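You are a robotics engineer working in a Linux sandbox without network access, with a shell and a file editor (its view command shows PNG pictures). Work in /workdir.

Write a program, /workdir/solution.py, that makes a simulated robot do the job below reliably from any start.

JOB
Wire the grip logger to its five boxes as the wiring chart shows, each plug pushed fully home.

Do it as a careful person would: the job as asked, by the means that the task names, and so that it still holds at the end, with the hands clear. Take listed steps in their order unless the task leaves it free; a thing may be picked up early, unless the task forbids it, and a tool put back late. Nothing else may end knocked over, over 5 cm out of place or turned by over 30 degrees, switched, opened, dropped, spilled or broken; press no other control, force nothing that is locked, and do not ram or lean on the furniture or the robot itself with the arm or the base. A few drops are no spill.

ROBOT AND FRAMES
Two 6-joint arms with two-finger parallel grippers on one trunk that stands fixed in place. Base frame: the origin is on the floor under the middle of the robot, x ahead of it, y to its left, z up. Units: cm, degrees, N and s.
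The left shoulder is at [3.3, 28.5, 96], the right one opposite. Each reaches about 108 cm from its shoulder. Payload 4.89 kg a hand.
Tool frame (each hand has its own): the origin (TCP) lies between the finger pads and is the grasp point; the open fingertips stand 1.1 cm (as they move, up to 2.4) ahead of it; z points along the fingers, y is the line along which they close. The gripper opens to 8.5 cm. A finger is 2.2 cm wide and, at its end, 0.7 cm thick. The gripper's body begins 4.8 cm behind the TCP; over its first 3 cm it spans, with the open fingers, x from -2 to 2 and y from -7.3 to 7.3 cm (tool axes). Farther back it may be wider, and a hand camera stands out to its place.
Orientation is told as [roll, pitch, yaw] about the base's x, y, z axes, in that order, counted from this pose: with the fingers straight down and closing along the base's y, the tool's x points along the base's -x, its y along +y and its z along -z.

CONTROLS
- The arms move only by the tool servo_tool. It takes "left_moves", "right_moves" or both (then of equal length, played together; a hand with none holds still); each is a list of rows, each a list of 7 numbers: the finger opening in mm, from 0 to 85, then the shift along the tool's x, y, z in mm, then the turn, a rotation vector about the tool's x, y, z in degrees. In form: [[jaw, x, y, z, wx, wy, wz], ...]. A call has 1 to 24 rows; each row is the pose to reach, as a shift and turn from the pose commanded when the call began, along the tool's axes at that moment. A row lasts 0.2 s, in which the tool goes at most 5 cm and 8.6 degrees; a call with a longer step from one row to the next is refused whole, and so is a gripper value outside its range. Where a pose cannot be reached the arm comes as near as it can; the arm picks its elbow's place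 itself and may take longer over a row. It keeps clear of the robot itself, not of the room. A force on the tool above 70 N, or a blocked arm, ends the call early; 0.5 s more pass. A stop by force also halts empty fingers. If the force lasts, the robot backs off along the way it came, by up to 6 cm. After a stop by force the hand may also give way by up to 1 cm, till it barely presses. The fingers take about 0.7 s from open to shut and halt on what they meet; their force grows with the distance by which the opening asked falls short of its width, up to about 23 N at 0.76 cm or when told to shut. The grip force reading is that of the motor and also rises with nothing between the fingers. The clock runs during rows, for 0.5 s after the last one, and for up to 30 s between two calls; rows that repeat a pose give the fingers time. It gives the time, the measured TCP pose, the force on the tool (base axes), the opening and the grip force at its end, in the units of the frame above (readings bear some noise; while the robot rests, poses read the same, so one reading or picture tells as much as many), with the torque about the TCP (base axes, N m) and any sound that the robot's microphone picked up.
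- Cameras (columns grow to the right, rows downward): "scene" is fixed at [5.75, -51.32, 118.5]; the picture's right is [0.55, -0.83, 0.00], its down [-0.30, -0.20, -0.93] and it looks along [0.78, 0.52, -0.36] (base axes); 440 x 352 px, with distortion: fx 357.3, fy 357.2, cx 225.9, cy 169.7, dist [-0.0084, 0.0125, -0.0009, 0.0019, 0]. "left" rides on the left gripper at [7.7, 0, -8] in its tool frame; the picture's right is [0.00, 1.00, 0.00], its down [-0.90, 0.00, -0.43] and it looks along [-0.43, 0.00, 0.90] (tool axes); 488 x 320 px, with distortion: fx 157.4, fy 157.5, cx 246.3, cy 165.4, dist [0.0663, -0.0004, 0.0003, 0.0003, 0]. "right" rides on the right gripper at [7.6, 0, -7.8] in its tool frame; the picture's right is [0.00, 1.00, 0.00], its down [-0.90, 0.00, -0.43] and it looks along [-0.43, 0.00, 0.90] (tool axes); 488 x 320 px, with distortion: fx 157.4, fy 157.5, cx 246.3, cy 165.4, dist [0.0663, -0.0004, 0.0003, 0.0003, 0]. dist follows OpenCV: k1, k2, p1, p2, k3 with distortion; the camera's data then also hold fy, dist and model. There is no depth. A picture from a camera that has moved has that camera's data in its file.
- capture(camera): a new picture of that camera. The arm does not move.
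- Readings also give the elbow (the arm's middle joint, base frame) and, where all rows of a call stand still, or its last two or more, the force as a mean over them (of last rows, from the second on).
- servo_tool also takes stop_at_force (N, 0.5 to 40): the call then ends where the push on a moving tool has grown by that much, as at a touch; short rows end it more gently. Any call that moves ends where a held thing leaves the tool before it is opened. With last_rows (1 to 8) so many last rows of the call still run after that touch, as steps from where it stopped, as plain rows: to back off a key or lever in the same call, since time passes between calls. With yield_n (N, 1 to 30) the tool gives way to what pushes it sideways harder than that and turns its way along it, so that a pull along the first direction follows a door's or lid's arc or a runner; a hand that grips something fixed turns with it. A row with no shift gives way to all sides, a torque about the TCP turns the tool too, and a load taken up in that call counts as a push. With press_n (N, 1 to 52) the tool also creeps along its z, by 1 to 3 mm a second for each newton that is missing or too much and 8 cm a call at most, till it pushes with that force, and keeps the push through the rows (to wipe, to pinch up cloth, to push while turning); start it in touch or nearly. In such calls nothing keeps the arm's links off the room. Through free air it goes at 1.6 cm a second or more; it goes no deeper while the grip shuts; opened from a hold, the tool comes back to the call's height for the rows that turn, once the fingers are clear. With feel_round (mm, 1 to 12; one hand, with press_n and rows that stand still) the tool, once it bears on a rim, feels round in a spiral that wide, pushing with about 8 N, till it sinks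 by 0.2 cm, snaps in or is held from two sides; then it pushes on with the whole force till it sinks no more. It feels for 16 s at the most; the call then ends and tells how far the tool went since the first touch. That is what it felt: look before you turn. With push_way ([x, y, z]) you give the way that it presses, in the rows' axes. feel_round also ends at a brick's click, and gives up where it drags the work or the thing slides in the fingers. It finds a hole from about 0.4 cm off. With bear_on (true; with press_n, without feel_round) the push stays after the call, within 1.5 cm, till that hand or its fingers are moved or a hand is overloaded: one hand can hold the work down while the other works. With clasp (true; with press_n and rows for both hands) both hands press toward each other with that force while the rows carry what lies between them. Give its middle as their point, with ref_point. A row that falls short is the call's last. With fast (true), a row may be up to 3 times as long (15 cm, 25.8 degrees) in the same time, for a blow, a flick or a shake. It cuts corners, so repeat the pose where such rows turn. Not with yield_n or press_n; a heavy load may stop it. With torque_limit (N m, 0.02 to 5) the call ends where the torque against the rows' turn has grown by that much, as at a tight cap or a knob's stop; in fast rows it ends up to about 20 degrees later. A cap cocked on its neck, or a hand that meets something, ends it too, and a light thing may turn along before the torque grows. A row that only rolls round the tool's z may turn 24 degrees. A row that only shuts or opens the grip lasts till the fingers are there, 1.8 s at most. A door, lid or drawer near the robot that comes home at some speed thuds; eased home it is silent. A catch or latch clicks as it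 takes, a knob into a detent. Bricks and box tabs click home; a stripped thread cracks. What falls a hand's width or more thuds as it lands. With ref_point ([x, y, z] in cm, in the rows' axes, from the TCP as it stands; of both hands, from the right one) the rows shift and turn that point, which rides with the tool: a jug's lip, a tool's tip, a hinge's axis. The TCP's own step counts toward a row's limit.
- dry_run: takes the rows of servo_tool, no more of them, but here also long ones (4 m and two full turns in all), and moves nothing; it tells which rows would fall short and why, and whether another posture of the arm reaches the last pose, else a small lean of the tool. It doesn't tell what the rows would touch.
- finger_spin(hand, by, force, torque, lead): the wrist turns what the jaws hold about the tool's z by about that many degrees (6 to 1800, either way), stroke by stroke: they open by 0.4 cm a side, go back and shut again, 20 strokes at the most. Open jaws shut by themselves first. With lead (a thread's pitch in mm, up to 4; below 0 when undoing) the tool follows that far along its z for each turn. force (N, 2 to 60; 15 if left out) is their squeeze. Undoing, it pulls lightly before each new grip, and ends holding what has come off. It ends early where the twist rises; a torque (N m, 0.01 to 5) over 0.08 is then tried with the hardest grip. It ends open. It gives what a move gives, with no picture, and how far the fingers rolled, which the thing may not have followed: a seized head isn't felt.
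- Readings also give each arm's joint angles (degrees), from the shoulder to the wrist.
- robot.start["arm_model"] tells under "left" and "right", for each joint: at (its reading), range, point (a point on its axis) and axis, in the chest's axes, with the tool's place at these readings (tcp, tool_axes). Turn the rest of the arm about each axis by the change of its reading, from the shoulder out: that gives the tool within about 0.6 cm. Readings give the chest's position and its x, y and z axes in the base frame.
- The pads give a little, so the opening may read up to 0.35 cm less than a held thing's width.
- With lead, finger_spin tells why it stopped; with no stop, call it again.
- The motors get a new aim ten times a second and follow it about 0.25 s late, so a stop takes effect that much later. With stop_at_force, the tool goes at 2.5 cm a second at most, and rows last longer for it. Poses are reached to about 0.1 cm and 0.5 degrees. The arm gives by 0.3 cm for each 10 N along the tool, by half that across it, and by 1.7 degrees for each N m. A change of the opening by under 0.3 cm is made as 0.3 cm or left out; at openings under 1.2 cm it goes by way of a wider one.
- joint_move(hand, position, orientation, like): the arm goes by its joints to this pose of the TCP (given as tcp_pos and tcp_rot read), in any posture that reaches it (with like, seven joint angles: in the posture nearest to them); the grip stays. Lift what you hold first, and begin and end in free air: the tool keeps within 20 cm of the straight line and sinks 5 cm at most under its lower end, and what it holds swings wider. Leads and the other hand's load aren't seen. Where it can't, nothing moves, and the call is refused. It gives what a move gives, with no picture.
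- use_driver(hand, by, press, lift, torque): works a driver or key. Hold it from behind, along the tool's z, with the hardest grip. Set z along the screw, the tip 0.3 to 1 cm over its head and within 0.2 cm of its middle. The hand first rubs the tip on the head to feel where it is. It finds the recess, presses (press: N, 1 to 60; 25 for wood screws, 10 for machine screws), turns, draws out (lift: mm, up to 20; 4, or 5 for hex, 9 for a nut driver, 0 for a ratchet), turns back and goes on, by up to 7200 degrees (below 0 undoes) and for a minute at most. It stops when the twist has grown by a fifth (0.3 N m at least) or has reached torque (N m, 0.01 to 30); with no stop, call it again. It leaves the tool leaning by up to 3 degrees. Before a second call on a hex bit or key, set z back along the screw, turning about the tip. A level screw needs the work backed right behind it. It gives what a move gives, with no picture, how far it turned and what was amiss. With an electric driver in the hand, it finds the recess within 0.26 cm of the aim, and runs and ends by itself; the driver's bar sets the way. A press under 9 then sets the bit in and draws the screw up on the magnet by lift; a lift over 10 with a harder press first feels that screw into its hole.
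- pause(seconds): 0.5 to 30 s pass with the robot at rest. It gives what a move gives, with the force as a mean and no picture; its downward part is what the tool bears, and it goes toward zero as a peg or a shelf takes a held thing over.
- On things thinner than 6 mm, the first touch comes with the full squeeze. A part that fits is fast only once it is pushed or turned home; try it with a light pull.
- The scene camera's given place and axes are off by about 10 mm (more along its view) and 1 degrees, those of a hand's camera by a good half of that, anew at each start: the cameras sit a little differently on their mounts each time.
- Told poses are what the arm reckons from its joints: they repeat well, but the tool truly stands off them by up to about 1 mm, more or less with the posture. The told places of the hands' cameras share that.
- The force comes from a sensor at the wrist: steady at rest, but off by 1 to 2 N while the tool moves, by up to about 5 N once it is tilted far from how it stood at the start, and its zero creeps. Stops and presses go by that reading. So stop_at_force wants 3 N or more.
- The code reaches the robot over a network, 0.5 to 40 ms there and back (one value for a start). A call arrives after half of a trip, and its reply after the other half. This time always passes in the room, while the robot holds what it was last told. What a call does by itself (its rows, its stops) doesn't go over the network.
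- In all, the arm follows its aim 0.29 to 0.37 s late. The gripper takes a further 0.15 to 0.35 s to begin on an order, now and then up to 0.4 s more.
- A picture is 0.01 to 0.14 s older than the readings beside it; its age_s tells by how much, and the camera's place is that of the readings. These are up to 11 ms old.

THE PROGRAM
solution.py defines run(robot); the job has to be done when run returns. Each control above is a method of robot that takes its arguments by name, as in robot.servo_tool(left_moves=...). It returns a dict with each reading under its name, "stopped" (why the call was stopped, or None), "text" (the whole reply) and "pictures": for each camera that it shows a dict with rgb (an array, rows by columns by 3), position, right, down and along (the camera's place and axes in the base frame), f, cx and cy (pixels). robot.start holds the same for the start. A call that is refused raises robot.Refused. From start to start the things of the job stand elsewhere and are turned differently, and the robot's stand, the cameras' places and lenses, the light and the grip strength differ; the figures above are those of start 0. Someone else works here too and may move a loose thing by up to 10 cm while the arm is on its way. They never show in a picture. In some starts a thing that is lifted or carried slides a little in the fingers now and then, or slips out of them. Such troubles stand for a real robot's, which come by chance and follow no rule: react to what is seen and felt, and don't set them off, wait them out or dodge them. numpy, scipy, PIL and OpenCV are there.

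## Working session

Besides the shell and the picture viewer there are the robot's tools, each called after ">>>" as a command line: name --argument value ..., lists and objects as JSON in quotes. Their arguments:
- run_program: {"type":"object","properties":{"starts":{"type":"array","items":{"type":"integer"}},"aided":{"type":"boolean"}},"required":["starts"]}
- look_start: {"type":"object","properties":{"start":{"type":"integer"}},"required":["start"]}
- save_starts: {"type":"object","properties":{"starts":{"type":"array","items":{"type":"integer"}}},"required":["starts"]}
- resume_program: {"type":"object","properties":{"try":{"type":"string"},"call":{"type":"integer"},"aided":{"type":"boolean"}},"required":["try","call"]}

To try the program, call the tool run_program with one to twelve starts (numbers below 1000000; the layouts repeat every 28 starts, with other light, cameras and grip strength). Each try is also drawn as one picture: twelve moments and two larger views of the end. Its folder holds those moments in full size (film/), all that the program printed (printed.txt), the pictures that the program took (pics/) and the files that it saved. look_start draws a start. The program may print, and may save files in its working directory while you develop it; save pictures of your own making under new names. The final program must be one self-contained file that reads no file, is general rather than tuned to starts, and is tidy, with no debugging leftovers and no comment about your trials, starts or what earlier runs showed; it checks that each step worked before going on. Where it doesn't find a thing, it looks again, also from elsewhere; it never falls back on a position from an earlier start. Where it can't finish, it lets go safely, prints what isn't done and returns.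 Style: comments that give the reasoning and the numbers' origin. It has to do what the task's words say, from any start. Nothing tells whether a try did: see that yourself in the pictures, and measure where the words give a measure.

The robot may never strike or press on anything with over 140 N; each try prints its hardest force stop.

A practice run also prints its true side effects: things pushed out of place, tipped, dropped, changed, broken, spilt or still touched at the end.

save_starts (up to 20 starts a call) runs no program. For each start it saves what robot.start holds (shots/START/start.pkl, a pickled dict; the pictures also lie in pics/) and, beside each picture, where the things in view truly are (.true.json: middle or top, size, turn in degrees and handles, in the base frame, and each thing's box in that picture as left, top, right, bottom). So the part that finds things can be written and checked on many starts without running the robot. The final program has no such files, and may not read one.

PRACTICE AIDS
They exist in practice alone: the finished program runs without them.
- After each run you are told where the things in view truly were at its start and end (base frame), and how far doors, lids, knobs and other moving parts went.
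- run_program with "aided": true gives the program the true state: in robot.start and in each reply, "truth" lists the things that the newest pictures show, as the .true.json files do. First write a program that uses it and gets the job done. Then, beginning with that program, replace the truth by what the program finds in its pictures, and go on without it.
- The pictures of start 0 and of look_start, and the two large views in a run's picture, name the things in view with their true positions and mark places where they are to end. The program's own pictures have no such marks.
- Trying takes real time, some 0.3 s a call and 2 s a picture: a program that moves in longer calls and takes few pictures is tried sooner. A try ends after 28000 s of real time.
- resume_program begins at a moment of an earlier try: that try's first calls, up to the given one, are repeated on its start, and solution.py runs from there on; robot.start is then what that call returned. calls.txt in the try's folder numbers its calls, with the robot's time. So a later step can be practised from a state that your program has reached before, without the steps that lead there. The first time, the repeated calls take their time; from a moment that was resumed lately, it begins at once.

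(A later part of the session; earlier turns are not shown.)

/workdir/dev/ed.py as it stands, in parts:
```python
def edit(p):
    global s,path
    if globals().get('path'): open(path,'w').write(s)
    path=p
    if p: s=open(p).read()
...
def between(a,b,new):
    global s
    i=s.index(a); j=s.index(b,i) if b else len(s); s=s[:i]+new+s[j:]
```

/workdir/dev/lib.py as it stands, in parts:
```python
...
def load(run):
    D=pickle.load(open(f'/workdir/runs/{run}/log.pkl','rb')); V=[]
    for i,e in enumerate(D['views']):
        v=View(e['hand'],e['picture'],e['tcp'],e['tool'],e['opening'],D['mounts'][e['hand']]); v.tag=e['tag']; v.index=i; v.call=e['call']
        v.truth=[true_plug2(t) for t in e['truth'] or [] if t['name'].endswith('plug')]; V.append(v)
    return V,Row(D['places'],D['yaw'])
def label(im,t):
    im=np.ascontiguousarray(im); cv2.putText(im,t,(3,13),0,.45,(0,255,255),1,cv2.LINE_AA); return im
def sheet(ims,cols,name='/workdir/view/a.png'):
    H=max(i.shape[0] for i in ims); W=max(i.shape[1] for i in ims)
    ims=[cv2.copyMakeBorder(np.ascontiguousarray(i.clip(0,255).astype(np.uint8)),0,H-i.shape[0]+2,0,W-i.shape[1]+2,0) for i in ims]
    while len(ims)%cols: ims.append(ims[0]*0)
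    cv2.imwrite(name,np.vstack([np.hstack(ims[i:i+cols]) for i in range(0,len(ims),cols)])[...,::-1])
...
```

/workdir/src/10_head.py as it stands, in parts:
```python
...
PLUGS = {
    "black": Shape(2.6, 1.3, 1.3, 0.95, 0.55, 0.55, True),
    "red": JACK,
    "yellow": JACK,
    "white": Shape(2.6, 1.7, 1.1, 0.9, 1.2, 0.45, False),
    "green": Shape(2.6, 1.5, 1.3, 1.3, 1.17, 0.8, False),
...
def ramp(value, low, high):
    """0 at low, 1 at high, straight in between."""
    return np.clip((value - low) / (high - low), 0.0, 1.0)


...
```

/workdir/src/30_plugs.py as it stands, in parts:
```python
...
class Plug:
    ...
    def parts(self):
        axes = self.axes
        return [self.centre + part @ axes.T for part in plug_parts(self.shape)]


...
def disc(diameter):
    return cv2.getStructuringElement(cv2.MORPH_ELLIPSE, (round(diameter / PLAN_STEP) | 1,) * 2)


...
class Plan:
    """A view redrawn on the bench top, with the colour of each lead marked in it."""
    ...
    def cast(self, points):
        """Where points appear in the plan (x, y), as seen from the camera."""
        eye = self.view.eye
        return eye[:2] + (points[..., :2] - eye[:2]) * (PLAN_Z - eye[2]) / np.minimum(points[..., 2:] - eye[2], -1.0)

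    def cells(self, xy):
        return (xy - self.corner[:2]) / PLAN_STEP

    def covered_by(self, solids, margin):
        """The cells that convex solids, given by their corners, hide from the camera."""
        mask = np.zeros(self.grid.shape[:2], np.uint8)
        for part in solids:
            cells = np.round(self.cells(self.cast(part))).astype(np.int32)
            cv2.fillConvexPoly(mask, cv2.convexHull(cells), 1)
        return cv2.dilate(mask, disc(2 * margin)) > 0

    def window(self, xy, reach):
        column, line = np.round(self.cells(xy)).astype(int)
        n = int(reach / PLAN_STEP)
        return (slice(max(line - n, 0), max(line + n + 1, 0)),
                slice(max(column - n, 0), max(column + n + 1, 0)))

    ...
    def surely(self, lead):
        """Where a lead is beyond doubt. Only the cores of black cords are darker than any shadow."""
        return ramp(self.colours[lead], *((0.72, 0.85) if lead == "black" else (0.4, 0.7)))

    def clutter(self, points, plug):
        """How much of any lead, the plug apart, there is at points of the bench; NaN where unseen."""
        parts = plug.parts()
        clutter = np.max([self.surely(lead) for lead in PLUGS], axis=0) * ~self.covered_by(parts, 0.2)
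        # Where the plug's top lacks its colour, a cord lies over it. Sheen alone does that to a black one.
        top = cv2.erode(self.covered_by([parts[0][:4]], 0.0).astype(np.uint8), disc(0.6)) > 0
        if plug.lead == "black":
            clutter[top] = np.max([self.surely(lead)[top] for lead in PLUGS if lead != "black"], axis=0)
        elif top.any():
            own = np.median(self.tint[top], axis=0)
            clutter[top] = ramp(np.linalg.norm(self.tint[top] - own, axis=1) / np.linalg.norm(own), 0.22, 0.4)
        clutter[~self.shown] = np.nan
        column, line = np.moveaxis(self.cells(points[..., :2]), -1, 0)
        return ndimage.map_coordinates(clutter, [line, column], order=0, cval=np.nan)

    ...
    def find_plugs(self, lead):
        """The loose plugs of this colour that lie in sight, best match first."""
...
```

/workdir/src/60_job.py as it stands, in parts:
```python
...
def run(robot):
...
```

```bash
cd /workdir && sed -n 260,520p src/60_job.py; cat dev/t9.py dev/ed.py dev/st.sh dev/hooks.py
```

```text
    def bring(self, hand, pose):
        """Take a hand to a pose over the bench, and the other one out of its way."""
        rig, other, self.hand = self.rig, HANDS[hand == "left"], hand
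        paths = {}
        for name, goal in ((hand, pose), (other, PARKED[other])):
            now = rig.pose(name)
            if name == hand or not rig.is_at(name, goal, 1.0):
                paths[name] = [now.at_height(TRAVEL_Z), goal] if now.place[2] < TRAVEL_Z - 1.0 else [goal]
        return rig.follow(paths)

    def look_from(self, pose):
        """A plan from that pose, by the hand on that side; near the middle, by the one at work."""
        aside = pose.place[1] + 10.0 * side_of(self.hand)
        hand = min(HANDS, key=lambda h: (not in_reach(h, pose), -aside * side_of(h)))
        self.rig.jaws[hand] = 8.5
        self.bring(hand, pose)
        return Plan(self.rig.look(hand), self.row)

    def look_over(self, grasp, aside=0.0):
        """A plan from above a grasp or from beside that, by its hand. None if the hand can't go there."""
        hand, above = grasp.hand, replace(grasp.pose.at_height(TRAVEL_Z), tilt=TILTS[0])
        # The camera sits 8.5 cm behind the fingers; with it straight above, heights don't shift anything.
        poses = [within_spin(hand, replace(above, tilt=tilt).moved(frame(above.yaw) @ (ahead, share * aside, 0.0)))
                 for share in (1.0, 0.7) for ahead in (6.0, 3.0, 0.0) for tilt in (above.tilt, grasp.pose.tilt)]
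        pose = next((pose for pose in poses if in_reach(hand, pose) and has_room(pose, 8.5, self.row, 1.0)), None)
        if pose is None:
            return None
        self.rig.jaws[hand] = 8.5
        self.bring(hand, pose)
        return Plan(self.rig.look(hand), self.row)

    def search(self, lead, effort):
        """Look for the lead's loose plugs: where they were, then from other sides, then everywhere."""
        known = self.loose[lead] or self.open_sockets(lead)
        y = np.mean([thing.centre[1] if isinstance(thing, Plug) else thing.place[1] for thing in known])
        self.plans = []
        for aside, x in ((0.0, OVERVIEW_X), (-14.0, -12.0), (14.0, -12.0), (-30.0, OVERVIEW_X), (30.0, OVERVIEW_X))[:effort]:
            self.take_stock(self.look_from(self.overview(np.clip(y + aside, -58.0, 50.0), x)), lead)
            if len(self.loose[lead]) == len(self.open_sockets(lead)):
                return

    # ---- wiring

    def choose(self, lead):
        """The plug to take next, its socket, and where the lead's other end is."""
        plugs, sockets = sorted(self.loose[lead], key=lambda p: -p.centre[1]), self.open_sockets(lead)
        if len(plugs) == 1:
            seated = [s.place for s in self.row.sockets if s.lead == lead and s.filled]
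            return plugs[0], min(sockets, key=lambda s: np.linalg.norm(s.place - plugs[0].centre)), next(iter(seated), None)
        # The left plug goes into the left socket, so that the lead never crosses itself. That end
        # comes first which draws the cord out, as a slack cord may fall on the other plug.
        options = [(plug, socket, other.centre) for plug, socket, other in zip(plugs, sockets, plugs[::-1])]
        return max(options, key=lambda o: np.linalg.norm(o[1].place - o[2]) - 10.0 * o[1].failures)

    def measure(self, grasp):
        """Look at a grasp's plug from both sides and from above. Gives it as it lies now; None if it is gone."""
        lead, old = grasp.plug.lead, grasp.plug
        towards = np.sign((self.rig.pose(grasp.hand).place - old.centre) @ heading(grasp.pose.yaw + 90.0)) or 1.0
        near, above, far = (self.look_over(grasp, aside * towards) for aside in (ASIDE, 0.0, -ASIDE))
        if above is None:
            return None
        self.take_stock(above, lead)
        plug = min(self.loose[lead], key=lambda p: np.linalg.norm(p.centre - old.centre), default=old)
        if plug is old or np.linalg.norm(plug.centre - old.centre) > 8.0:
            return None
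        fitter = Fitter({plan: plan.evidence(lead, plan.unseated) for plan in (near, above, far) if plan})
        measured = fitter.measure(plug)
        note_measure(fitter, plug, measured)  #D
        self.loose[lead] = [measured if other is plug else other for other in self.loose[lead]]
        # The views disagree if someone has moved the plug between them.
        return measured if measured.match > 0.55 * plug.match else None

    def attempt(self, plug, socket, partner):
        """Take one plug to its socket, or at least to a better place. True if either was done."""
        note("TASK", plug.lead, plug.centre, round(plug.yaw), socket.name)  #D
        measured = False
        for _ in range(4):
            planner = Planner(self.row, self.plans, plug, socket, partner)
            grasp = planner.grasp(self.failed)
            if grasp is None:
                note("NOGRASP")  #D
                self.draw_out(plug.lead, plug.centre)
                return False
            if measured:
                return self.handle(planner, grasp)
            plug = self.measure(grasp)
            if plug is None:
                break
            # The views were from above it and from its sides only if it lay about as expected.
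            measured = (np.linalg.norm(plug.centre - grasp.plug.centre) < 4.0
                        and abs(heading(plug.yaw) @ heading(grasp.plug.yaw)) > 0.8)
        note("UNSURE")  #D
        return False

    def reach_for(self, grasp):
        """A hold of what the grasp aims at; None if the fingers didn't get it."""
        self.rig.jaws[grasp.hand] = grasp.opening
        hold = Hold(self.rig, self.row, grasp)
        if self.bring(grasp.hand, grasp.pose.at_height(TRAVEL_Z)) and hold.take():
            return hold
        self.failed.append(grasp)
        return None

    def handle(self, planner, grasp):
        plug, socket = grasp.plug, planner.socket
        note_pick(grasp, grasp.serves(socket, self.row))  #D
        hold = self.reach_for(grasp)
        if hold is None:
            return False
        # The fingers tell better than the pictures whether the plug lies flat.
        plug.on_side = grasp.on_body and hold.is_on_side()
        direct = grasp.serves(socket, self.row)
        if direct and hold.insert(socket):
            socket.filled, socket.spots = True, ()
            self.loose[plug.lead].remove(plug)
            note("SEATED")  #D
            return True
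        if hold.holds():
            pose = planner.resting_pose(grasp, self.rig.pose(grasp.hand).yaw, planner.spots()) or grasp.pose
            if hold.lay_down(pose, plug.on_side * ROLL * (-1) ** socket.failures):
                self.loose[plug.lead].remove(plug)
                self.loose[plug.lead].append(lying_plug(plug.lead, pose.place, pose.yaw))
                socket.spots += (pose.place,)
                return not direct and not plug.on_side
        elif self.rig.jaws[grasp.hand] == 0.0:
            hold.let_go(grasp.opening)
        note("LOST")  #D
        self.failed.append(grasp)
        return False

    def cord_grasp(self, plans, lead, worth):
        """The grasp of that free piece of the lead's cord whose place is worth most."""
        pieces = [piece for plan in plans for piece in plan.cord_pieces(lead) if self.row.depth(piece[0]) < -3.0]
        for place, yaw in sorted(pieces, key=lambda piece: -worth(piece[0])):
            # The piece is taken like the cord 3 cm behind a plug.
            grasps = list(grasps_of(lying_plug(lead, place + 3.0 * heading(yaw), yaw), self.row, -3.0, 0.12))
            if grasps:
                return min(grasps, key=lambda grasp: grasp.cost + abs(grasp.pose.yaw) / 60.0)
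        return None

    def draw_out(self, lead, stuck=None):
        """Pull a plug that is hidden, or stuck at that place, onto the open bench by its cord. True if it was tried."""
        note("TASK", lead, np.zeros(3) if stuck is None else stuck, 0, "DRAW")  #D
        row = self.row
        ends = [s.place for s in row.sockets if s.lead == lead and s.filled]
        ends += [p.centre for p in self.loose[lead] if stuck is None or np.linalg.norm(p.centre - stuck) > 2.0]

        def worth(place):
            """Near the plug, or else far from the lead's other end; and not where a grasp has failed."""
            tried = 8.0 * sum(np.linalg.norm(f.pose.place - place) < 3.5 for f in self.failed if not f.on_body)
            if stuck is not None:
                return -abs(np.linalg.norm(place - stuck) - 5.0) - tried
            return min((np.linalg.norm(place - end) for end in ends), default=0.0) - tried

        rough = self.cord_grasp(self.plans, lead, worth)
        above = rough and self.look_over(rough)
        grasp = above and self.cord_grasp([above], lead, lambda place: -np.linalg.norm(place - rough.pose.place))
        if not grasp:
            return False
        start = grasp.pose.place
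        stuck = start if stuck is None else stuck

        def cost(pose):
            """Little where the cord draws the plug by 10 cm, without pulling on its other end."""
            drawn = np.linalg.norm(pose.place - stuck) - np.linalg.norm(start - stuck)
            spans = [np.linalg.norm(pose.place - end) for end in ends]
            return abs(drawn - 10.0) + 0.1 * np.linalg.norm(pose.place - start) + max([0.0] + [span - 26.0 for span in spans])

        goals = [grasp.pose.moved(row.axes @ (-depth - row.depth(start), aside, 0.1))
                 for depth in (15.0, 18.0, 21.0) for aside in range(-15, 16, 3)]
        goal = min((goal for goal in goals if grasp.can_rest(goal, row)), key=cost, default=None)
        if goal:
            note_pick(grasp, False)  #D
            hold = self.reach_for(grasp)
            if hold and not hold.lay_down(goal):
                self.failed.append(grasp)
        return goal is not None

    def wire(self, lead):
        for _ in range(12):
            sockets = self.open_sockets(lead)
            if not sockets:
                return
            self.search(lead, 5)
            if not self.loose[lead]:
                note("NOTFOUND")  #D
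                if self.draw_out(lead):
                    continue
                return
            plug, socket, partner = self.choose(lead)
            if not self.attempt(plug, socket, partner):
                socket.failures += 1
                if socket.failures % 4 == 0:
                    self.search(lead, 5)
                    self.draw_out(lead, plug.centre)

    def inspect(self):
        """Look at each seated plug from above. One that doesn't look home is felt and pushed again."""
        row, gaps = self.row, {}
        for socket in row.sockets:
            if socket.filled and socket not in gaps:
                eye = socket.place + row.axes @ (-3.0, -4.0, TRAVEL_Z + 7.9 - SOCKET_Z)
                plan = self.look_from(camera_pose(eye, row.yaw - 90.0, 0.0))
                for other in row.sockets:
                    if other is socket or (other.filled and other not in gaps and plan.slant(other.place[:2]) < 0.4):
                        gaps[other] = plan.gap(other, row)
                        note_gap(self, plan, other, gaps[other])  #D
        doubtful = [socket for socket, gap in gaps.items() if gap is None or gap > 0.17]
        for socket in doubtful:
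            socket.filled = False
            socket.filled = self.push_again(socket, gaps[socket] or 0.0)
        return not doubtful

    def push_again(self, socket, gap):
        note("TASK", socket.lead, socket.place, 0, "AGAIN " + socket.name)  #D
        plug = seated_plug(socket, self.row, gap)
        grasps = [g for g in grasps_of(plug, self.row, pushing_grip(plug.shape)) if g.serves(socket, self.row)]
        if not grasps:
            return False
        hold = self.reach_for(min(grasps, key=lambda g: g.cost))
        if hold is None:
            return False
        if hold.enter(socket):
            return hold.seat(socket)
        hold.let_go(hold.grasp.opening)
        return False

    def withdraw(self):
        rig = self.rig
        for _ in range(3):
            if rig.follow({hand: [rig.pose(hand).at_height(max(TRAVEL_Z, rig.pose(hand).place[2])), PARKED[hand]]
                           for hand in HANDS}):
                return


def run(robot):
    job = Job(robot)
    if job.survey():
        for _ in range(4):
            for lead in ORDER:
                job.wire(lead)
            job.inspect()
            if all(socket.filled for socket in job.row.sockets):
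                break
        missing = [f"{s.lead} lead in {s.name}" for s in job.row.sockets if not s.filled]
    else:
        missing = ["everything, as the sockets weren't found"]
    job.withdraw()
    print("Not done: " + ", ".join(missing) if missing else "All ten plugs are home.")
exec(open('/workdir/dev/lib.py').read())
note_grip=lambda *a:None
def case(run,i,lead,xy):
    V,row=load(run); v=V[i]
    for s in row.sockets: s.filled=any(q.lead==s.lead and np.linalg.norm(q.centre-s.place)<2.6 and q.centre[2]>77 for q in v.truth)
    P=Plan(v,row); F=P.find_plugs(lead); p=min(F,key=lambda p:np.linalg.norm(p.centre[:2]-xy))
    so=min([s for s in row.sockets if s.lead==lead and not s.filled],key=lambda s:abs(s.place[1]-xy[1]))
    pl=Planner(row,[P],p,so,None); g=pl.grasp([])
    print(run,i,len(F),' '.join('%.1f:%.0f+%.0f'%(a,c,h) for a,t,c,h in pl.grips()),'->',g and (g.along,g.back_out,g.hand,round(g.pose.yaw),g.serves(so,row)))
for c in (('012_start19',102,'red',(78,19)),('012_start19',111,'red',(77,21)),('012_start19',117,'red',(78,20)),('012_start20',51,'white',(78,-26)),('012_start6',57,'white',(75,-31)),('012_start3',39,'yellow',(77,-7)),('012_start8',45,'yellow',(76,-13)),('012_start15',67,'white',(68,-30)),('012_start9',21,'green',(70,-12)),('012_start9',39,'yellow',(79,6)),('012_start9',51,'white',(70,-28)),('012_start20',87,'red',(70,40))): case(*c)
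def edit(p):
    global s,path
    if globals().get('path'): open(path,'w').write(s)
    path=p
    if p: s=open(p).read()
def rep(a,b):
    global s
    assert s.count(a)==1,(s.count(a),a); s=s.replace(a,b)
def between(a,b,new):
    global s
    i=s.index(a); j=s.index(b,i) if b else len(s); s=s[:i]+new+s[j:]
python3 /workdir/dev/story.py "$@" | grep -v "^  gaps" | sed -E 's/ P[-0-9.]+\/2[0-9] -[2-9]N P[-0-9.]+\/2[0-9] P(-?0\.[0-2][0-9]?)\/2[0-9] OK/ ok/; s/STOP: it sank and bears aga //g; s/STOP: the force on the tool/Fstop/g; s/STOP: the held thing left t/left/g' | cut -c1-230


import pickle as _pk, traceback as _tb
np.set_printoptions(suppress=True, linewidth=250, precision=2)
_LOG = []; _S = {}
def note(*a):
    clock = _S['rig'].reading['clock'] if 'rig' in _S else 0
    with open('dev.txt', 'a') as f: print('%5.0f c%d' % (clock, _S.get('n', 0)), *a, file=f)
def _true(t):
    lead = t['name'].split()[0]; sh = PLUGS[lead]; yaw = wrap(t['yaw'] + 90)
    p = Plug(lead, np.array(t['centre'], float) + frame(yaw, t['tilt'] - 90)[:, 0] * (RELIEF - sh.pin) / 2, yaw); p.pitch = t['tilt'] - 90
    return p
def _truth():
    return [_true(t) for t in _S.get('truth') or [] if t['name'].endswith('plug')]
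def note_grip(along, cost, tip, ahead):
    _S['grips'] = (_S.get('grips', []) + ['%.1f:%.0f%s' % (along, cost, '^' * (tip > .3)) + ('+%.0f' % ahead if ahead > 2 else '')])[-6:]
def note_pick(g, direct):
    note('pick', g.hand[0].upper(), 'yaw%.0f' % g.pose.yaw, 't%.0f' % g.pose.tilt, 'a%.1f' % g.along, 'B' * g.backwards + 'D' * bool(direct) + 'O' * bool(g.back_out) + ('/%.0f' % g.askew if g.askew > 3 else ''), '|', *_S['grips'][-6 if g.plug.shape is JACK else -5:])
def note_measure(fitter, single, p):
    plans = list(fitter.evidence); T = [q for q in plans[-1].view.truth if q.lead == p.lead]
    s = 'v%d n%d m%.2f/%.2f p%.0f l%.2f' % (plans[0].view.index, len(plans), p.match, single.match, p.pitch, fitter.last) + ' S' * p.on_side
    if T:
        q = min(T, key=lambda q: np.linalg.norm(q.centre - p.centre))
        s += ' | true p%.0f d %s y%.0f' % (q.pitch, (p.centre - q.centre) @ frame(q.yaw), wrap(p.yaw - q.yaw))
    note('  measure', s)
def note_gap(job, plan, socket, gap):
    q = [q for q in plan.view.truth if q.lead == socket.lead and np.linalg.norm(q.centre - socket.place) < 5]
    true = (seated_plug(socket, job.row).centre - q[0].centre) if q else None
    note('gap', socket.name, 'v%d' % plan.view.index, 'm%.2f short %.2f aside %.2f' % plan.last, 'true', true)
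def note_plugs(job, view, leads):
    T = view.truth; out = []
    for p in [p for lead in leads for p in job.loose[lead]]:
        Q = [q for q in T if q.lead == p.lead]
        s = '%s(%.0f,%.0f,%.0f)%.2f' % (p.lead[0], p.centre[0], p.centre[1], p.yaw, p.match) + 'S' * p.on_side
        if Q:
            q = min(Q, key=lambda q: np.linalg.norm(q.centre - p.centre)); d = (p.centre - q.centre) @ frame(q.yaw)
            if np.linalg.norm(d) < 6 and (np.abs(d).max() > .3 or abs(wrap(p.yaw - q.yaw)) > 8): s += '[!%.1f %.1f %.1f %.0f]' % (*d, wrap(p.yaw - q.yaw))
        out.append(s)
    note('  stock v%d' % view.index, ' '.join(out))
def note_hand(rig, hand, tag, home=None, look=False):
    tcp, axes = rig.tool(hand); r = rig.reading; s = ''
    if home is not None: s += ' rel ' + str(tcp - home)
    if look:
        v = rig.look(hand); _LOG[-1]['tag'] = tag; s += ' v%d' % v.index
        Q = [q for q in v.truth if np.linalg.norm(q.centre - tcp) < (14 if tag.startswith('seated') else 5)]
        if Q:
            q = min(Q, key=lambda q: np.linalg.norm(q.centre - tcp)); yaw = r[hand + '_tcp_rot'][2]
            s += ' TRUE %s %s off %s dyaw %.0f pitch %.0f' % (q.lead, q.centre, (q.centre - tcp) @ frame(yaw), wrap(q.yaw - yaw), q.pitch)
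    note('   ', tag, tcp, 'F', rig.force(hand), 'w', rig.width(hand), (r['stopped'] or '')[:50], s)
class _Spy:
    def __init__(s, robot): s.robot = robot; s.start = robot.start; s.Refused = robot.Refused
    def __getattr__(s, name):
        def call(**kw):
            r = getattr(s.robot, name)(**kw); _S['n'] = _S.get('n', 0) + 1
            if name == 'capture': _S['truth'] = r.get('truth'); _S['pic'] = r['pictures'][kw['camera']]
            elif r.get('stopped'): note('    STOP', r['stopped'][:200])
            if name != 'capture':
                for l in r['text'].split('\n'):
                    if any(k in l for k in ('sound', 'click', 'thud', 'short', 'feel', 'felt')): note('    TEXT', l[:200])
            return r
        return call
_look = Rig.look
def _spy_look(rig, hand):
    _S['rig'] = rig
    v = _look(rig, hand); v.truth = _truth(); v.index = len(_LOG)
    p = {k: x for k, x in _S['pic'].items()}
    _LOG.append(dict(hand=hand, picture=p, tcp=v.tcp, tool=v.tool, opening=v.opening, truth=_S['truth'], call=_S['n'], tag=''))
    return v
Rig.look = _spy_look
_init = Job.__init__
def _spy_init(job, robot):
    _init(job, robot); _S['job'] = job; _S['rig'] = job.rig
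Job.__init__ = _spy_init
_run = run
def run(robot):
    try:
        _run(_Spy(robot))
    except Exception:
        note(_tb.format_exc()); print(_tb.format_exc()[-600:])
    job = _S['job']
    _pk.dump(dict(views=_LOG, mounts=job.rig.mounts, places=job.row and [s.place for s in job.row.sockets], yaw=job.row and job.row.yaw), open('log.pkl', 'wb'))
```

```bash
cd /workdir && cat dev/lib.py dev/pl.py dev/build.py; export OMP_NUM_THREADS=1 OPENBLAS_NUM_THREADS=1; timeout 300 python3 dev/t9.py
```

```text
import glob, pickle, json, sys, time
import numpy as np
np.set_printoptions(suppress=True, linewidth=200, precision=2)
for f in sorted(glob.glob('/workdir/src/*.py')):
    exec(compile(open(f).read(), f, 'exec'))
def load_old(s):
    L = pickle.load(open(f'/workdir/runs/006_start{s}/log.pkl', 'rb'))
    return [View(p['cam'], p, p['pos'], p['R'], 8.5, np.zeros(6)) for p in L]
def start_truth(s):
    T = {}
    for c in ('scene', 'left', 'right'):
        for t in json.load(open(f'/workdir/shots/{s%28}/pics/000_{c}.true.json'))['things']:
            if 'plug' in t['name']: T[(t['name'], tuple(t['centre']))] = t
    return list(T.values())
def true_plug(t):
    lead=t['name'].split()[0]; sh=PLUGS[lead]; yaw=wrap(t['yaw']+90)
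    c=np.array(t['centre'],float)+heading(yaw)*(RELIEF-sh.pin)/2
    p=Plug(lead,c,yaw); p.pitch=90-t['tilt']; return p
COL={'red':(255,0,0),'yellow':(255,255,0),'green':(0,255,0),'black':(80,80,255),'white':(255,255,255)}
def draw_plan(P,plugs=(),scale=1):
    a=(P.tint*130).clip(0,255); a[~P.shown]*=.4
    b=np.zeros_like(a)+P.shown[...,None]*30
    for k,c in P.colours.items(): b+=c[...,None]*np.array(COL[k])
    out=[]
    for im in (a,b):
        im=cv2.resize(im.clip(0,255).astype(np.uint8),None,fx=scale,fy=scale,interpolation=cv2.INTER_CUBIC)
        for p in plugs:
            for part in p.parts():
                h=cv2.convexHull(np.round(((P.cells(P.cast(part))+.5)*scale-.5)*16).astype(np.int32)); cv2.polylines(im,[h],True,(0,255,255),1,cv2.LINE_AA,4)
        out.append(im.transpose(1,0,2)[::-1,::-1])
    return out
def true_plug2(t):
    lead = t['name'].split()[0]; sh = PLUGS[lead]; yaw = wrap(t['yaw'] + 90)
    p=Plug(lead, np.array(t['centre'], float) + frame(yaw, t['tilt']-90)[:, 0] * (RELIEF - sh.pin) / 2, yaw); p.pitch=t['tilt']-90; return p
def load(run):
    D=pickle.load(open(f'/workdir/runs/{run}/log.pkl','rb')); V=[]
    for i,e in enumerate(D['views']):
        v=View(e['hand'],e['picture'],e['tcp'],e['tool'],e['opening'],D['mounts'][e['hand']]); v.tag=e['tag']; v.index=i; v.call=e['call']
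        v.truth=[true_plug2(t) for t in e['truth'] or [] if t['name'].endswith('plug')]; V.append(v)
    return V,Row(D['places'],D['yaw'])
def label(im,t):
    im=np.ascontiguousarray(im); cv2.putText(im,t,(3,13),0,.45,(0,255,255),1,cv2.LINE_AA); return im
def sheet(ims,cols,name='/workdir/view/a.png'):
    H=max(i.shape[0] for i in ims); W=max(i.shape[1] for i in ims)
    ims=[cv2.copyMakeBorder(np.ascontiguousarray(i.clip(0,255).astype(np.uint8)),0,H-i.shape[0]+2,0,W-i.shape[1]+2,0) for i in ims]
    while len(ims)%cols: ims.append(ims[0]*0)
    cv2.imwrite(name,np.vstack([np.hstack(ims[i:i+cols]) for i in range(0,len(ims),cols)])[...,::-1])
def raw(v,box=(60,320,114,374),scale=1.5):
    im=v.rgb[::-1,::-1][box[0]:box[1],box[2]:box[3]].astype(np.uint8)
    return label(cv2.resize(im,None,fx=scale,fy=scale,interpolation=cv2.INTER_CUBIC),'v%d %s'%(v.index,v.tag))
# plan crops: python3 dev/pl.py COLS HALF RUN:i@x,y ...   (raw picture if no @)
exec(open('/workdir/dev/lib.py').read())
ims=[]; C={}; half=float(sys.argv[2]); N=280
for a in sys.argv[3:]:
    if ':' in a: run,a=a.split(':')
    if run not in C: C[run]=load(run)
    V,row=C[run]
    if '@' in a:
        i,xy=a.split('@'); xy=[float(t) for t in xy.split(',')]
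    else: i=a; xy=None
    v=V[int(i)]
    if xy is None: ims.append(raw(v,scale=N/260)); continue
    g=plane_grid(np.array([xy[0]+half,xy[1]+half,PLAN_Z+.3]),heading(-90),heading(180),N,N,2*half/N)
    c,sh=v.sample(g); c=c*min(150/np.median(c[sh]),2) if sh.any() else c
    ims.append(label(c.clip(0,255).astype(np.uint8),'%s v%s %s'%(run.split('start')[1],i,v.tag)))
sheet(ims,int(sys.argv[1]))
import glob, sys, re
text = ''.join(open(f).read().rstrip('\n') + '\n' for f in sorted(glob.glob('/workdir/src/*.py')))
text = re.sub(r'\n+(# -{20})', r'\n\n\n\1', text)
if sys.argv[1] == 'final':
    text = ''.join(l for l in text.splitlines(True) if not l.rstrip().endswith('#D'))
else:
    text += open('/workdir/dev/hooks.py').read()
    if len(sys.argv) > 2: text += '\n' + open(sys.argv[2]).read()
compile(text, 'solution.py', 'exec')
open('/workdir/solution.py', 'w').write(text)
print(len(text.splitlines()), 'lines')
012_start19 102 1 -0.4:0+5 0.5:3+0 1.5:4+0 -1.8:5+5 -3.0:18+6 2.9:5+0 -> (-0.3999999999999999, 0.0, 'left', 155, True)
012_start19 111 1 -0.4:14+0 0.5:7+0 1.5:2+0 -1.8:26+1 -3.0:41+6 2.9:3+0 -> (1.5, 0.0, 'left', 110, False)
012_start19 117 1 -0.4:15+3 0.5:16+0 1.5:16+0 -1.8:6+6 -3.0:54+8 2.9:3+0 -> (2.9, 0.0, 'left', 103, False)
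012_start20 51 1 -0.6:1+0 0.5:5+0 1.3:6+0 -1.6:3+0 -2.8:5+0 -> (-0.5999999999999999, 0.0, 'right', -115, False)
012_start6 57 1 -0.6:3+0 0.5:2+0 1.3:2+0 -1.6:13+0 -2.8:36+0 -> (-0.5999999999999999, 0.0, 'right', -144, True)
012_start3 39 2 -0.4:0+0 0.5:1+0 1.5:2+0 -1.8:3+0 -3.0:45+0 2.9:3+0 -> (-0.3999999999999999, 0.0, 'right', -155, True)
012_start8 45 2 -0.4:0+0 0.5:1+0 1.5:2+0 -1.8:3+0 -3.0:10+0 2.9:3+0 -> (-0.3999999999999999, 0.0, 'right', 0, False)
012_start15 67 2 -0.6:0+0 0.5:1+0 1.3:2+0 -1.6:3+0 -2.8:8+0 -> (-0.5999999999999999, 0.0, 'right', -173, False)
012_start9 21 1 -0.6:0+0 0.5:1+0 1.3:2+0 -1.6:3+0 -2.8:6+0 -> (-0.5999999999999999, 0.0, 'right', 137, True)
012_start9 39 1 -0.4:0+0 0.5:1+0 1.5:2+0 -1.8:3+0 -3.0:9+0 2.9:3+0 -> (-0.3999999999999999, 0.0, 'left', 126, True)
012_start9 51 1 -0.6:0+0 0.5:1+0 1.3:2+0 -1.6:3+0 -2.8:5+0 -> (-0.5999999999999999, 0.0, 'right', -173, True)
012_start20 87 1 -0.4:0+0 0.5:1+0 1.5:2+0 -1.8:3+0 -3.0:6+0 2.9:3+0 -> (-0.3999999999999999, 0.0, 'left', 108, True)
```

```bash
cd /workdir && cat src/20_view.py
```

```text
# ------------------------------------------------------------------ pictures

def fingertip(opening):
    """How far the fingertips stand ahead of the TCP: 1.1 open, 2.4 shut, on a 5.7 cm link."""
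    return math.sqrt(5.7 ** 2 - (opening / 2 - 0.57) ** 2) - 3.3


class View:
    """A picture of a hand's camera, with the pose of that hand."""

    def __init__(self, hand, picture, tcp, tool, opening, mount):
        self.hand, self.tcp, self.tool, self.opening = hand, tcp, tool, opening
        self.rgb = np.asarray(picture["rgb"], np.float32)
        self.told_eye = np.array(picture["position"], float)
        told = np.column_stack([picture["right"], picture["down"], picture["along"]])
        self.told_axes = Rotation.from_matrix(told).as_matrix()
        self.focus = np.array([picture["f"], picture.get("fy", picture["f"])])
        self.centre = np.array([picture["cx"], picture["cy"]])
        self.dist = np.array(picture.get("dist", np.zeros(5)), float)
        self.set_mount(mount)

    def set_mount(self, mount):
        """mount: the camera's true shift (cm) and turn (degrees) in its told axes."""
        self.eye = self.told_eye + self.told_axes @ mount[:3]
        self.axes = self.told_axes @ Rotation.from_rotvec(mount[3:], degrees=True).as_matrix()

    def project(self, points):
        """Pixels of points, by OpenCV's lens model; far outside for points behind the camera."""
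        local = (points - self.eye) @ self.axes
        depth = np.maximum(local[..., 2], 1e-3)
        x, y = np.clip(local[..., 0] / depth, -3, 3), np.clip(local[..., 1] / depth, -3, 3)
        k1, k2, p1, p2, k3 = self.dist
        r2 = np.minimum(x * x + y * y, 4.0)
        gain = 1 + r2 * (k1 + r2 * (k2 + r2 * k3))
        u = x * gain + 2 * p1 * x * y + p2 * (r2 + 2 * x * x)
        v = y * gain + 2 * p2 * x * y + p1 * (r2 + 2 * y * y)
        return np.stack([u, v], -1) * self.focus + self.centre

    def sample(self, grid):
        """The colours at a grid of points, and whether the picture shows each of them."""
        pixels = self.project(grid).astype(np.float32)
        rows, columns = self.rgb.shape[:2]
        inside = ((pixels >= 1) & (pixels <= (columns - 2, rows - 2))).all(-1)
        colours = cv2.remap(self.rgb, pixels, None, cv2.INTER_CUBIC, borderMode=cv2.BORDER_REPLICATE)
        return np.maximum(colours, 0.0), inside & ~self.behind_fingers(grid)

    def behind_fingers(self, points):
        """Whether the gripper may be in the line of sight to each point."""
        eye = (self.eye - self.tcp) @ self.tool
        way = (points - self.eye) @ self.tool
        run = np.maximum(-way[..., 0], 1e-3)

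        def crossing(x):
            share = (eye[0] - x) / run
            return np.abs(eye[1] + share * way[..., 1]), eye[2] + share * way[..., 2]

        tip, half = fingertip(self.opening), self.opening / 2
        near_y, near_z = crossing(1.3)
        far_y, far_z = crossing(-1.4)
        past_tips = near_z > tip + 0.25
        between = (far_y < half - 0.15) & (near_z > -4.5)
        # The pad's outer side slopes away for 2.5 cm; above that the links spread quickly.
        above = tip - near_z
        outside = near_y > half + 1.2 + 0.45 * above + 2.2 * np.maximum(above - 2.0, 0.0)
        return ~(past_tips | between | outside)


def plane_grid(origin, across, down, columns, rows, step):
    """Points of a plane, laid out like a picture's pixels."""
    v, u = np.mgrid[0:rows, 0:columns]
    return origin + step * (u[..., None] * across + v[..., None] * down)


# ------------------------------------------------------------------ finding the sockets

FACE_STEP = 0.08      # cm per sample of a housing's front, a little finer than a pixel there
HOLE_HALF = 13        # samples; the pattern then stays within the 2.4 cm plate round a hole


def hole_pattern(shape):
    """A dark hole, a little wider than its pin, on an even plate."""
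    size = 2 * HOLE_HALF + 1
    x, y = (np.mgrid[0:4 * size, 0:4 * size][::-1] - 2 * size + 0.5) * FACE_STEP / 4
    a, b = shape.pin_width / 2 + 0.07, shape.pin_height / 2 + 0.07
    hole = np.hypot(x, y) < a if shape.round else (np.abs(x) < a) & (np.abs(y) < b)
    hole = cv2.resize(hole.astype(np.float32), (size, size), interpolation=cv2.INTER_AREA)
    return 1.0 - cv2.GaussianBlur(hole, (0, 0), 1.3)


def hole_scores(view, middle, yaw, shape, reach_y, reach_z):
    """How like a hole the front looks round a place, so many samples to each side and up and down."""
    across, a, b = heading(yaw - 90.0), reach_y + HOLE_HALF, reach_z + HOLE_HALF
    grid = plane_grid(middle - FACE_STEP * (a * across - b * UP), across, -UP,
                      2 * a + 1, 2 * b + 1, FACE_STEP)
    colours, shown = view.sample(grid)
    grey, pattern = colours.mean(-1), hole_pattern(shape)
    score = cv2.matchTemplate(grey, pattern, cv2.TM_CCOEFF_NORMED)
    inner = (slice(HOLE_HALF, -HOLE_HALF),) * 2
    whole = cv2.erode(shown.astype(np.uint8), np.ones(pattern.shape, np.uint8))[inner] > 0
    # Grain on an even face may look like a hole too, but is far too faint for one.
    dark = cv2.blur(grey, (5, 5))[inner] < 0.9 * cv2.blur(grey, pattern.shape)[inner]
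    return np.where(whole & dark, score, 0.0)


def find_row(views):
    """The row's place, to about a centimetre, from the whole pattern of holes; None if unsure."""
    reach = int(70 / FACE_STEP)
    ys = (reach - np.arange(2 * reach + 1)) * FACE_STEP
    middle = np.array([ROW_X, 0.0, SOCKET_Z])
    profiles = {}
    for shape in set(PLUGS.values()):
        # The uncorrected cameras put a hole up to 1.5 cm too high or low and 0.6 cm aside.
        best = np.max([hole_scores(v, middle, 0.0, shape, reach, 20).max(0) for v in views], axis=0)
        profiles[shape] = ndimage.uniform_filter1d(
            ndimage.maximum_filter1d(ramp(best, 0.7, 0.9), 13), 9)
    votes = sum(np.interp(-(ys + offset), -ys, profiles[PLUGS[lead]], 0.0, 0.0)
                for _, lead, offset in CHART)
    y = ys[votes.argmax()]
    if votes.max() < 5.5 or votes.max() < votes[np.abs(ys - y) > 2.5].max() + 1.0:
        return None
    return Row([middle + (0.0, y + offset, 0.0) for _, _, offset in CHART])


def see_hole(view, socket, yaw, reach):
    """The pixel of a socket's hole if it shows within so many samples of its expected place."""
    score = hole_scores(view, socket.place, yaw, socket.shape, reach, reach)
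    v, u = np.unravel_index(score.argmax(), score.shape)
    if not (0 < u < 2 * reach and 0 < v < 2 * reach) or score[v - 1:v + 2, u - 1:u + 2].min() < 0.6:
        return None
    if score[v, u] < 0.86:    # lettering reaches 0.8, clear holes 0.9 and more
        return None

    def peak(a, b, c):
        return 0.5 * (a - c) / min(a - 2 * b + c, -1e-6)

    right, down = u + peak(*score[v, u - 1:u + 2]) - reach, v + peak(*score[v - 1:v + 2, u]) - reach
    return view.project(socket.place + FACE_STEP * (right * heading(yaw - 90.0) - down * UP))


def adjust(views, row):
    """Fit both camera mounts and all sockets to the holes in the views (bundle adjustment).

    Returns the row, the mounts, and for each hand the number of holes that agree with the fit.
    """
    offsets = np.array([offset for _, _, offset in CHART])
    # Spread of a mount's shift and turn, as the robot's description gives them.
    mount_spread = np.tile([0.5, 0.5, 0.9, 0.6, 0.6, 0.6], 2)
    pixel_spread = 0.25

    def unpack(values):
        mounts = dict(zip(HANDS, values[:12].reshape(2, 6)))
        x, y, yaw = values[12:15]
        places = (x, y, SOCKET_Z) + offsets[:, None] * heading(yaw + 90.0) + values[15:].reshape(-1, 3)
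        for view in views:
            view.set_mount(mounts[view.hand])
        return mounts, places, yaw

    def misses(values):
        places = unpack(values)[1]
        return [views[i].project(places[seen]) - pixels for i, seen, pixels in sightings]

    def residuals(values):
        # A socket is held loosely to the row's pattern, so that a hidden one has a place too.
        return np.concatenate([values[:12] / mount_spread, values[14:15] / 3.0, values[15:] / 0.06]
                              + [miss.ravel() / pixel_spread for miss in misses(values)])

    values = np.concatenate([np.zeros(12), row.middle[:2], np.zeros(1 + 3 * len(CHART))])
    mounts = unpack(values)[0]
    agreeing = dict.fromkeys(HANDS, 0)
    for reach in (20, 8, 5):
        sightings = []
        for i, view in enumerate(views):
            found = {j: see_hole(view, s, row.yaw, reach) for j, s in enumerate(row.sockets)}
            seen = [j for j in found if found[j] is not None]
            if seen:
                sightings.append((i, seen, np.array([found[j] for j in seen])))
        if not sightings:
            return row, mounts, agreeing
        values = least_squares(residuals, values, loss="soft_l1", f_scale=1.5, max_nfev=40).x
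        mounts, places, yaw = unpack(values)
        row = Row(places, yaw)
    for (i, _, _), miss in zip(sightings, misses(values)):
        agreeing[views[i].hand] += int((np.linalg.norm(miss, axis=1) < 0.7).sum())
    return row, mounts, agreeing
```

```bash
cd /workdir && export OMP_NUM_THREADS=1 OPENBLAS_NUM_THREADS=1; cat > dev/t10.py <<'EOF'
exec(open('/workdir/dev/lib.py').read())
ims=[]
def case(run,i,lead,xy):
    V,row=load(run); v=V[i]
    for s in row.sockets: s.filled=any(q.lead==s.lead and np.linalg.norm(q.centre-s.place)<2.6 and q.centre[2]>77 for q in v.truth)
    P=Plan(v,row); F=P.find_plugs(lead); p=min(F,key=lambda p:np.linalg.norm(p.centre[:2]-xy))
    w=P.window(p.centre[:2],5.0)
    a=(P.tint[w]*130).clip(0,255).astype(np.uint8)
    cl=np.nan_to_num(P.clutter(P.grid[w],p),nan=0.3)
    b=np.dstack([cl*255]*3).astype(np.uint8)
    k=2.5
    for im in (a,b):
        im=cv2.resize(im,None,fx=k,fy=k,interpolation=cv2.INTER_CUBIC)
        for part in p.parts():
            c=P.cells(P.cast(part))-(w[1].start,w[0].start)
            h=cv2.convexHull(np.round(((c+.5)*k-.5)*16).astype(np.int32)); cv2.polylines(im,[h],True,(0,255,255),1,cv2.LINE_AA,4)
        ims.append(label(im.transpose(1,0,2)[::-1,::-1],'%s v%d %.2f %s'%(run[9:],i,p.match,p.on_side)))
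for c in (('012_start19',102,'red',(78,19)),('012_start19',111,'red',(77,21)),('012_start20',51,'white',(78,-26)),('012_start6',57,'white',(75,-31))): case(*c)
sheet(ims,4)
EOF
timeout 300 python3 dev/t10.py
```

```text
(no output)
```

View /workdir/view/a.png

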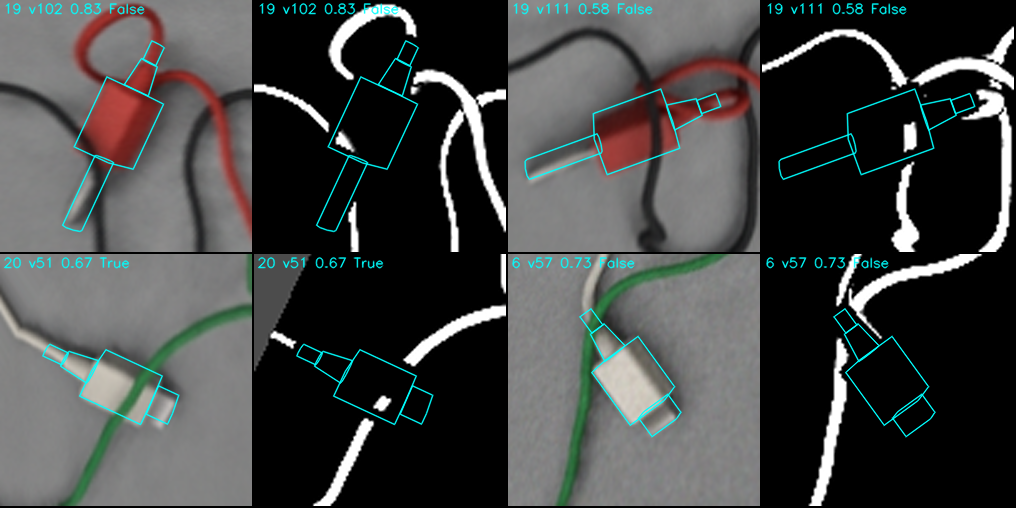

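```bash
cd /workdir && export OMP_NUM_THREADS=1 OPENBLAS_NUM_THREADS=1; cat > /tmp/e.py <<'EOF'
exec(open('/workdir/dev/ed.py').read())
edit('/workdir/src/30_plugs.py')
between('''        parts = plug.parts()
        clutter = np.max([self.surely(lead) for lead in PLUGS]''','''        clutter[~self.shown] = np.nan''','''        body, relief, cord, pin = plug.parts()
        top = cv2.erode(self.covered_by([body[:4]], 0.0).astype(np.uint8), disc(0.4)) > 0
        whole = self.covered_by([body, relief, cord, pin], 0.2)
        # Chrome shows white and black, and a body's shaded sides may be black too.
        mistaken = {"white": self.covered_by([pin], 0.2), "black": whole & ~top, plug.lead: whole}
        clutter = np.max([self.surely(lead) * ~mistaken.get(lead, np.False_) for lead in PLUGS], axis=0)
        # Where the top lacks its colour, a cord lies over it. Sheen alone does that to a black one.
        top = cv2.erode(top.astype(np.uint8), disc(0.3)) > 0
        if plug.lead != "black" and top.any():
            own = np.median(self.tint[top], axis=0)
            odd = ramp(np.linalg.norm(self.tint - own, axis=-1) / np.linalg.norm(own), 0.22, 0.4)
            clutter = np.maximum(clutter, odd * top)
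''')
edit(None)
EOF
python3 /tmp/e.py; timeout 300 python3 dev/t9.py;  timeout 300 python3 dev/t10.py
```

```text
012_start19 102 1 -0.4:0+5 0.5:3+0 1.5:4+0 -1.8:5+5 -3.0:18+6 2.9:5+0 -> (-0.3999999999999999, 0.0, 'left', 155, True)
012_start19 111 1 -0.4:14+0 0.5:7+0 1.5:2+0 -1.8:27+1 -3.0:41+6 2.9:3+0 -> (1.5, 0.0, 'left', 110, False)
012_start19 117 1 -0.4:16+3 0.5:17+0 1.5:17+0 -1.8:6+6 -3.0:54+9 2.9:3+0 -> (2.9, 0.0, 'left', 103, False)
012_start20 51 1 -0.6:24+6 0.5:34+0 1.3:35+0 -1.6:3+13 -2.8:5+13 -> (-1.6, 0.0, 'right', 65, False)
012_start6 57 1 -0.6:4+0 0.5:2+0 1.3:2+0 -1.6:15+0 -2.8:47+0 -> (-0.5999999999999999, 0.0, 'right', -144, True)
012_start3 39 2 -0.4:0+0 0.5:1+0 1.5:2+0 -1.8:3+0 -3.0:45+0 2.9:3+0 -> (-0.3999999999999999, 0.0, 'right', -155, True)
012_start8 45 2 -0.4:0+0 0.5:1+0 1.5:2+0 -1.8:3+0 -3.0:10+0 2.9:3+0 -> (-0.3999999999999999, 0.0, 'right', 0, False)
012_start15 67 2 -0.6:0+0 0.5:1+0 1.3:2+0 -1.6:3+0 -2.8:8+0 -> (-0.5999999999999999, 0.0, 'right', -173, False)
012_start9 21 1 -0.6:0+0 0.5:1+0 1.3:2+0 -1.6:3+0 -2.8:6+0 -> (-0.5999999999999999, 0.0, 'right', 137, True)
012_start9 39 1 -0.4:0+0 0.5:1+0 1.5:2+0 -1.8:3+0 -3.0:9+0 2.9:3+0 -> (-0.3999999999999999, 0.0, 'left', 126, True)
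012_start9 51 1 -0.6:0+0 0.5:1+0 1.3:2+0 -1.6:3+0 -2.8:5+0 -> (-0.5999999999999999, 0.0, 'right', -173, True)
012_start20 87 1 -0.4:0+0 0.5:1+0 1.5:2+0 -1.8:3+0 -3.0:6+0 2.9:3+0 -> (-0.3999999999999999, 0.0, 'left', 108, True)
```

View /workdir/view/a.png

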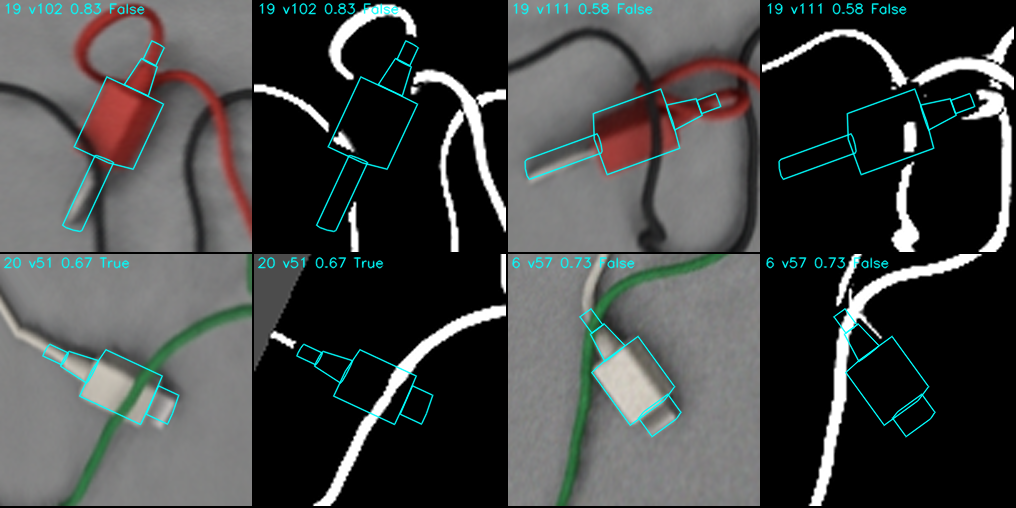

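```bash
cd /workdir && export OMP_NUM_THREADS=1 OPENBLAS_NUM_THREADS=1; cat > /tmp/e.py <<'EOF'
exec(open('/workdir/dev/ed.py').read())
edit('/workdir/src/30_plugs.py')
between('''        top = cv2.erode(self.covered_by([body[:4]]''','''        if plug.lead != "black" and top.any():''','''        whole, chrome = self.covered_by([body, relief, cord, pin], 0.2), self.covered_by([pin], 0.2)
        # Chrome shows white and black, and the shadow right at a plug's foot is black too.
        mistaken = {"white": chrome, "black": chrome | (whole & ~self.covered_by([body], 0.0)), plug.lead: whole}
        clutter = np.max([self.surely(lead) * ~mistaken.get(lead, np.False_) for lead in PLUGS], axis=0)
        # Where the top lacks its colour, a cord lies over it. Sheen alone does that to a black one.
        top = cv2.erode(self.covered_by([body[:4]], 0.0).astype(np.uint8), disc(0.6)) > 0
''')
edit(None)
EOF
python3 /tmp/e.py; timeout 300 python3 dev/t9.py; python3 dev/build.py dev; for s in 3 8; do timeout 280 python3 dev/mock.py $s 2>&1 | tail -2 & done; wait
```

```text
012_start19 102 1 -0.4:0+5 0.5:3+0 1.5:4+0 -1.8:5+5 -3.0:18+6 2.9:5+0 -> (-0.3999999999999999, 0.0, 'left', 155, True)
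012_start19 111 1 -0.4:35+0 0.5:12+0 1.5:2+0 -1.8:39+1 -3.0:41+16 2.9:3+0 -> (1.5, 0.0, 'left', 110, False)
012_start19 117 1 -0.4:30+6 0.5:45+0 1.5:43+0 -1.8:6+19 -3.0:54+19 2.9:3+0 -> (2.9, 0.0, 'left', 103, False)
012_start20 51 1 -0.6:24+6 0.5:34+0 1.3:35+0 -1.6:3+13 -2.8:5+13 -> (-1.6, 0.0, 'right', 65, False)
012_start6 57 1 -0.6:4+0 0.5:2+0 1.3:2+0 -1.6:15+0 -2.8:47+0 -> (-0.5999999999999999, 0.0, 'right', -144, True)
012_start3 39 2 -0.4:0+0 0.5:1+0 1.5:2+0 -1.8:3+0 -3.0:45+0 2.9:3+0 -> (-0.3999999999999999, 0.0, 'right', -155, True)
012_start8 45 2 -0.4:0+0 0.5:1+0 1.5:2+0 -1.8:3+0 -3.0:10+0 2.9:3+0 -> (-0.3999999999999999, 0.0, 'right', 0, False)
012_start15 67 2 -0.6:0+0 0.5:1+0 1.3:2+0 -1.6:3+0 -2.8:8+0 -> (-0.5999999999999999, 0.0, 'right', -173, False)
012_start9 21 1 -0.6:0+0 0.5:1+0 1.3:2+0 -1.6:3+0 -2.8:6+0 -> (-0.5999999999999999, 0.0, 'right', 137, True)
012_start9 39 1 -0.4:0+0 0.5:1+0 1.5:2+0 -1.8:3+0 -3.0:9+0 2.9:3+0 -> (-0.3999999999999999, 0.0, 'left', 126, True)
012_start9 51 1 -0.6:0+0 0.5:1+0 1.3:2+0 -1.6:3+0 -2.8:5+0 -> (-0.5999999999999999, 0.0, 'right', -173, True)
012_start20 87 1 -0.4:0+0 0.5:1+0 1.5:2+0 -1.8:3+0 -3.0:6+0 2.9:3+0 -> (-0.3999999999999999, 0.0, 'left', 108, True)
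1651 lines
All ten plugs are home.
clock 520.6000000000012 calls 439 views 108
All ten plugs are home.
clock 516.9000000000013 calls 443 views 109
```

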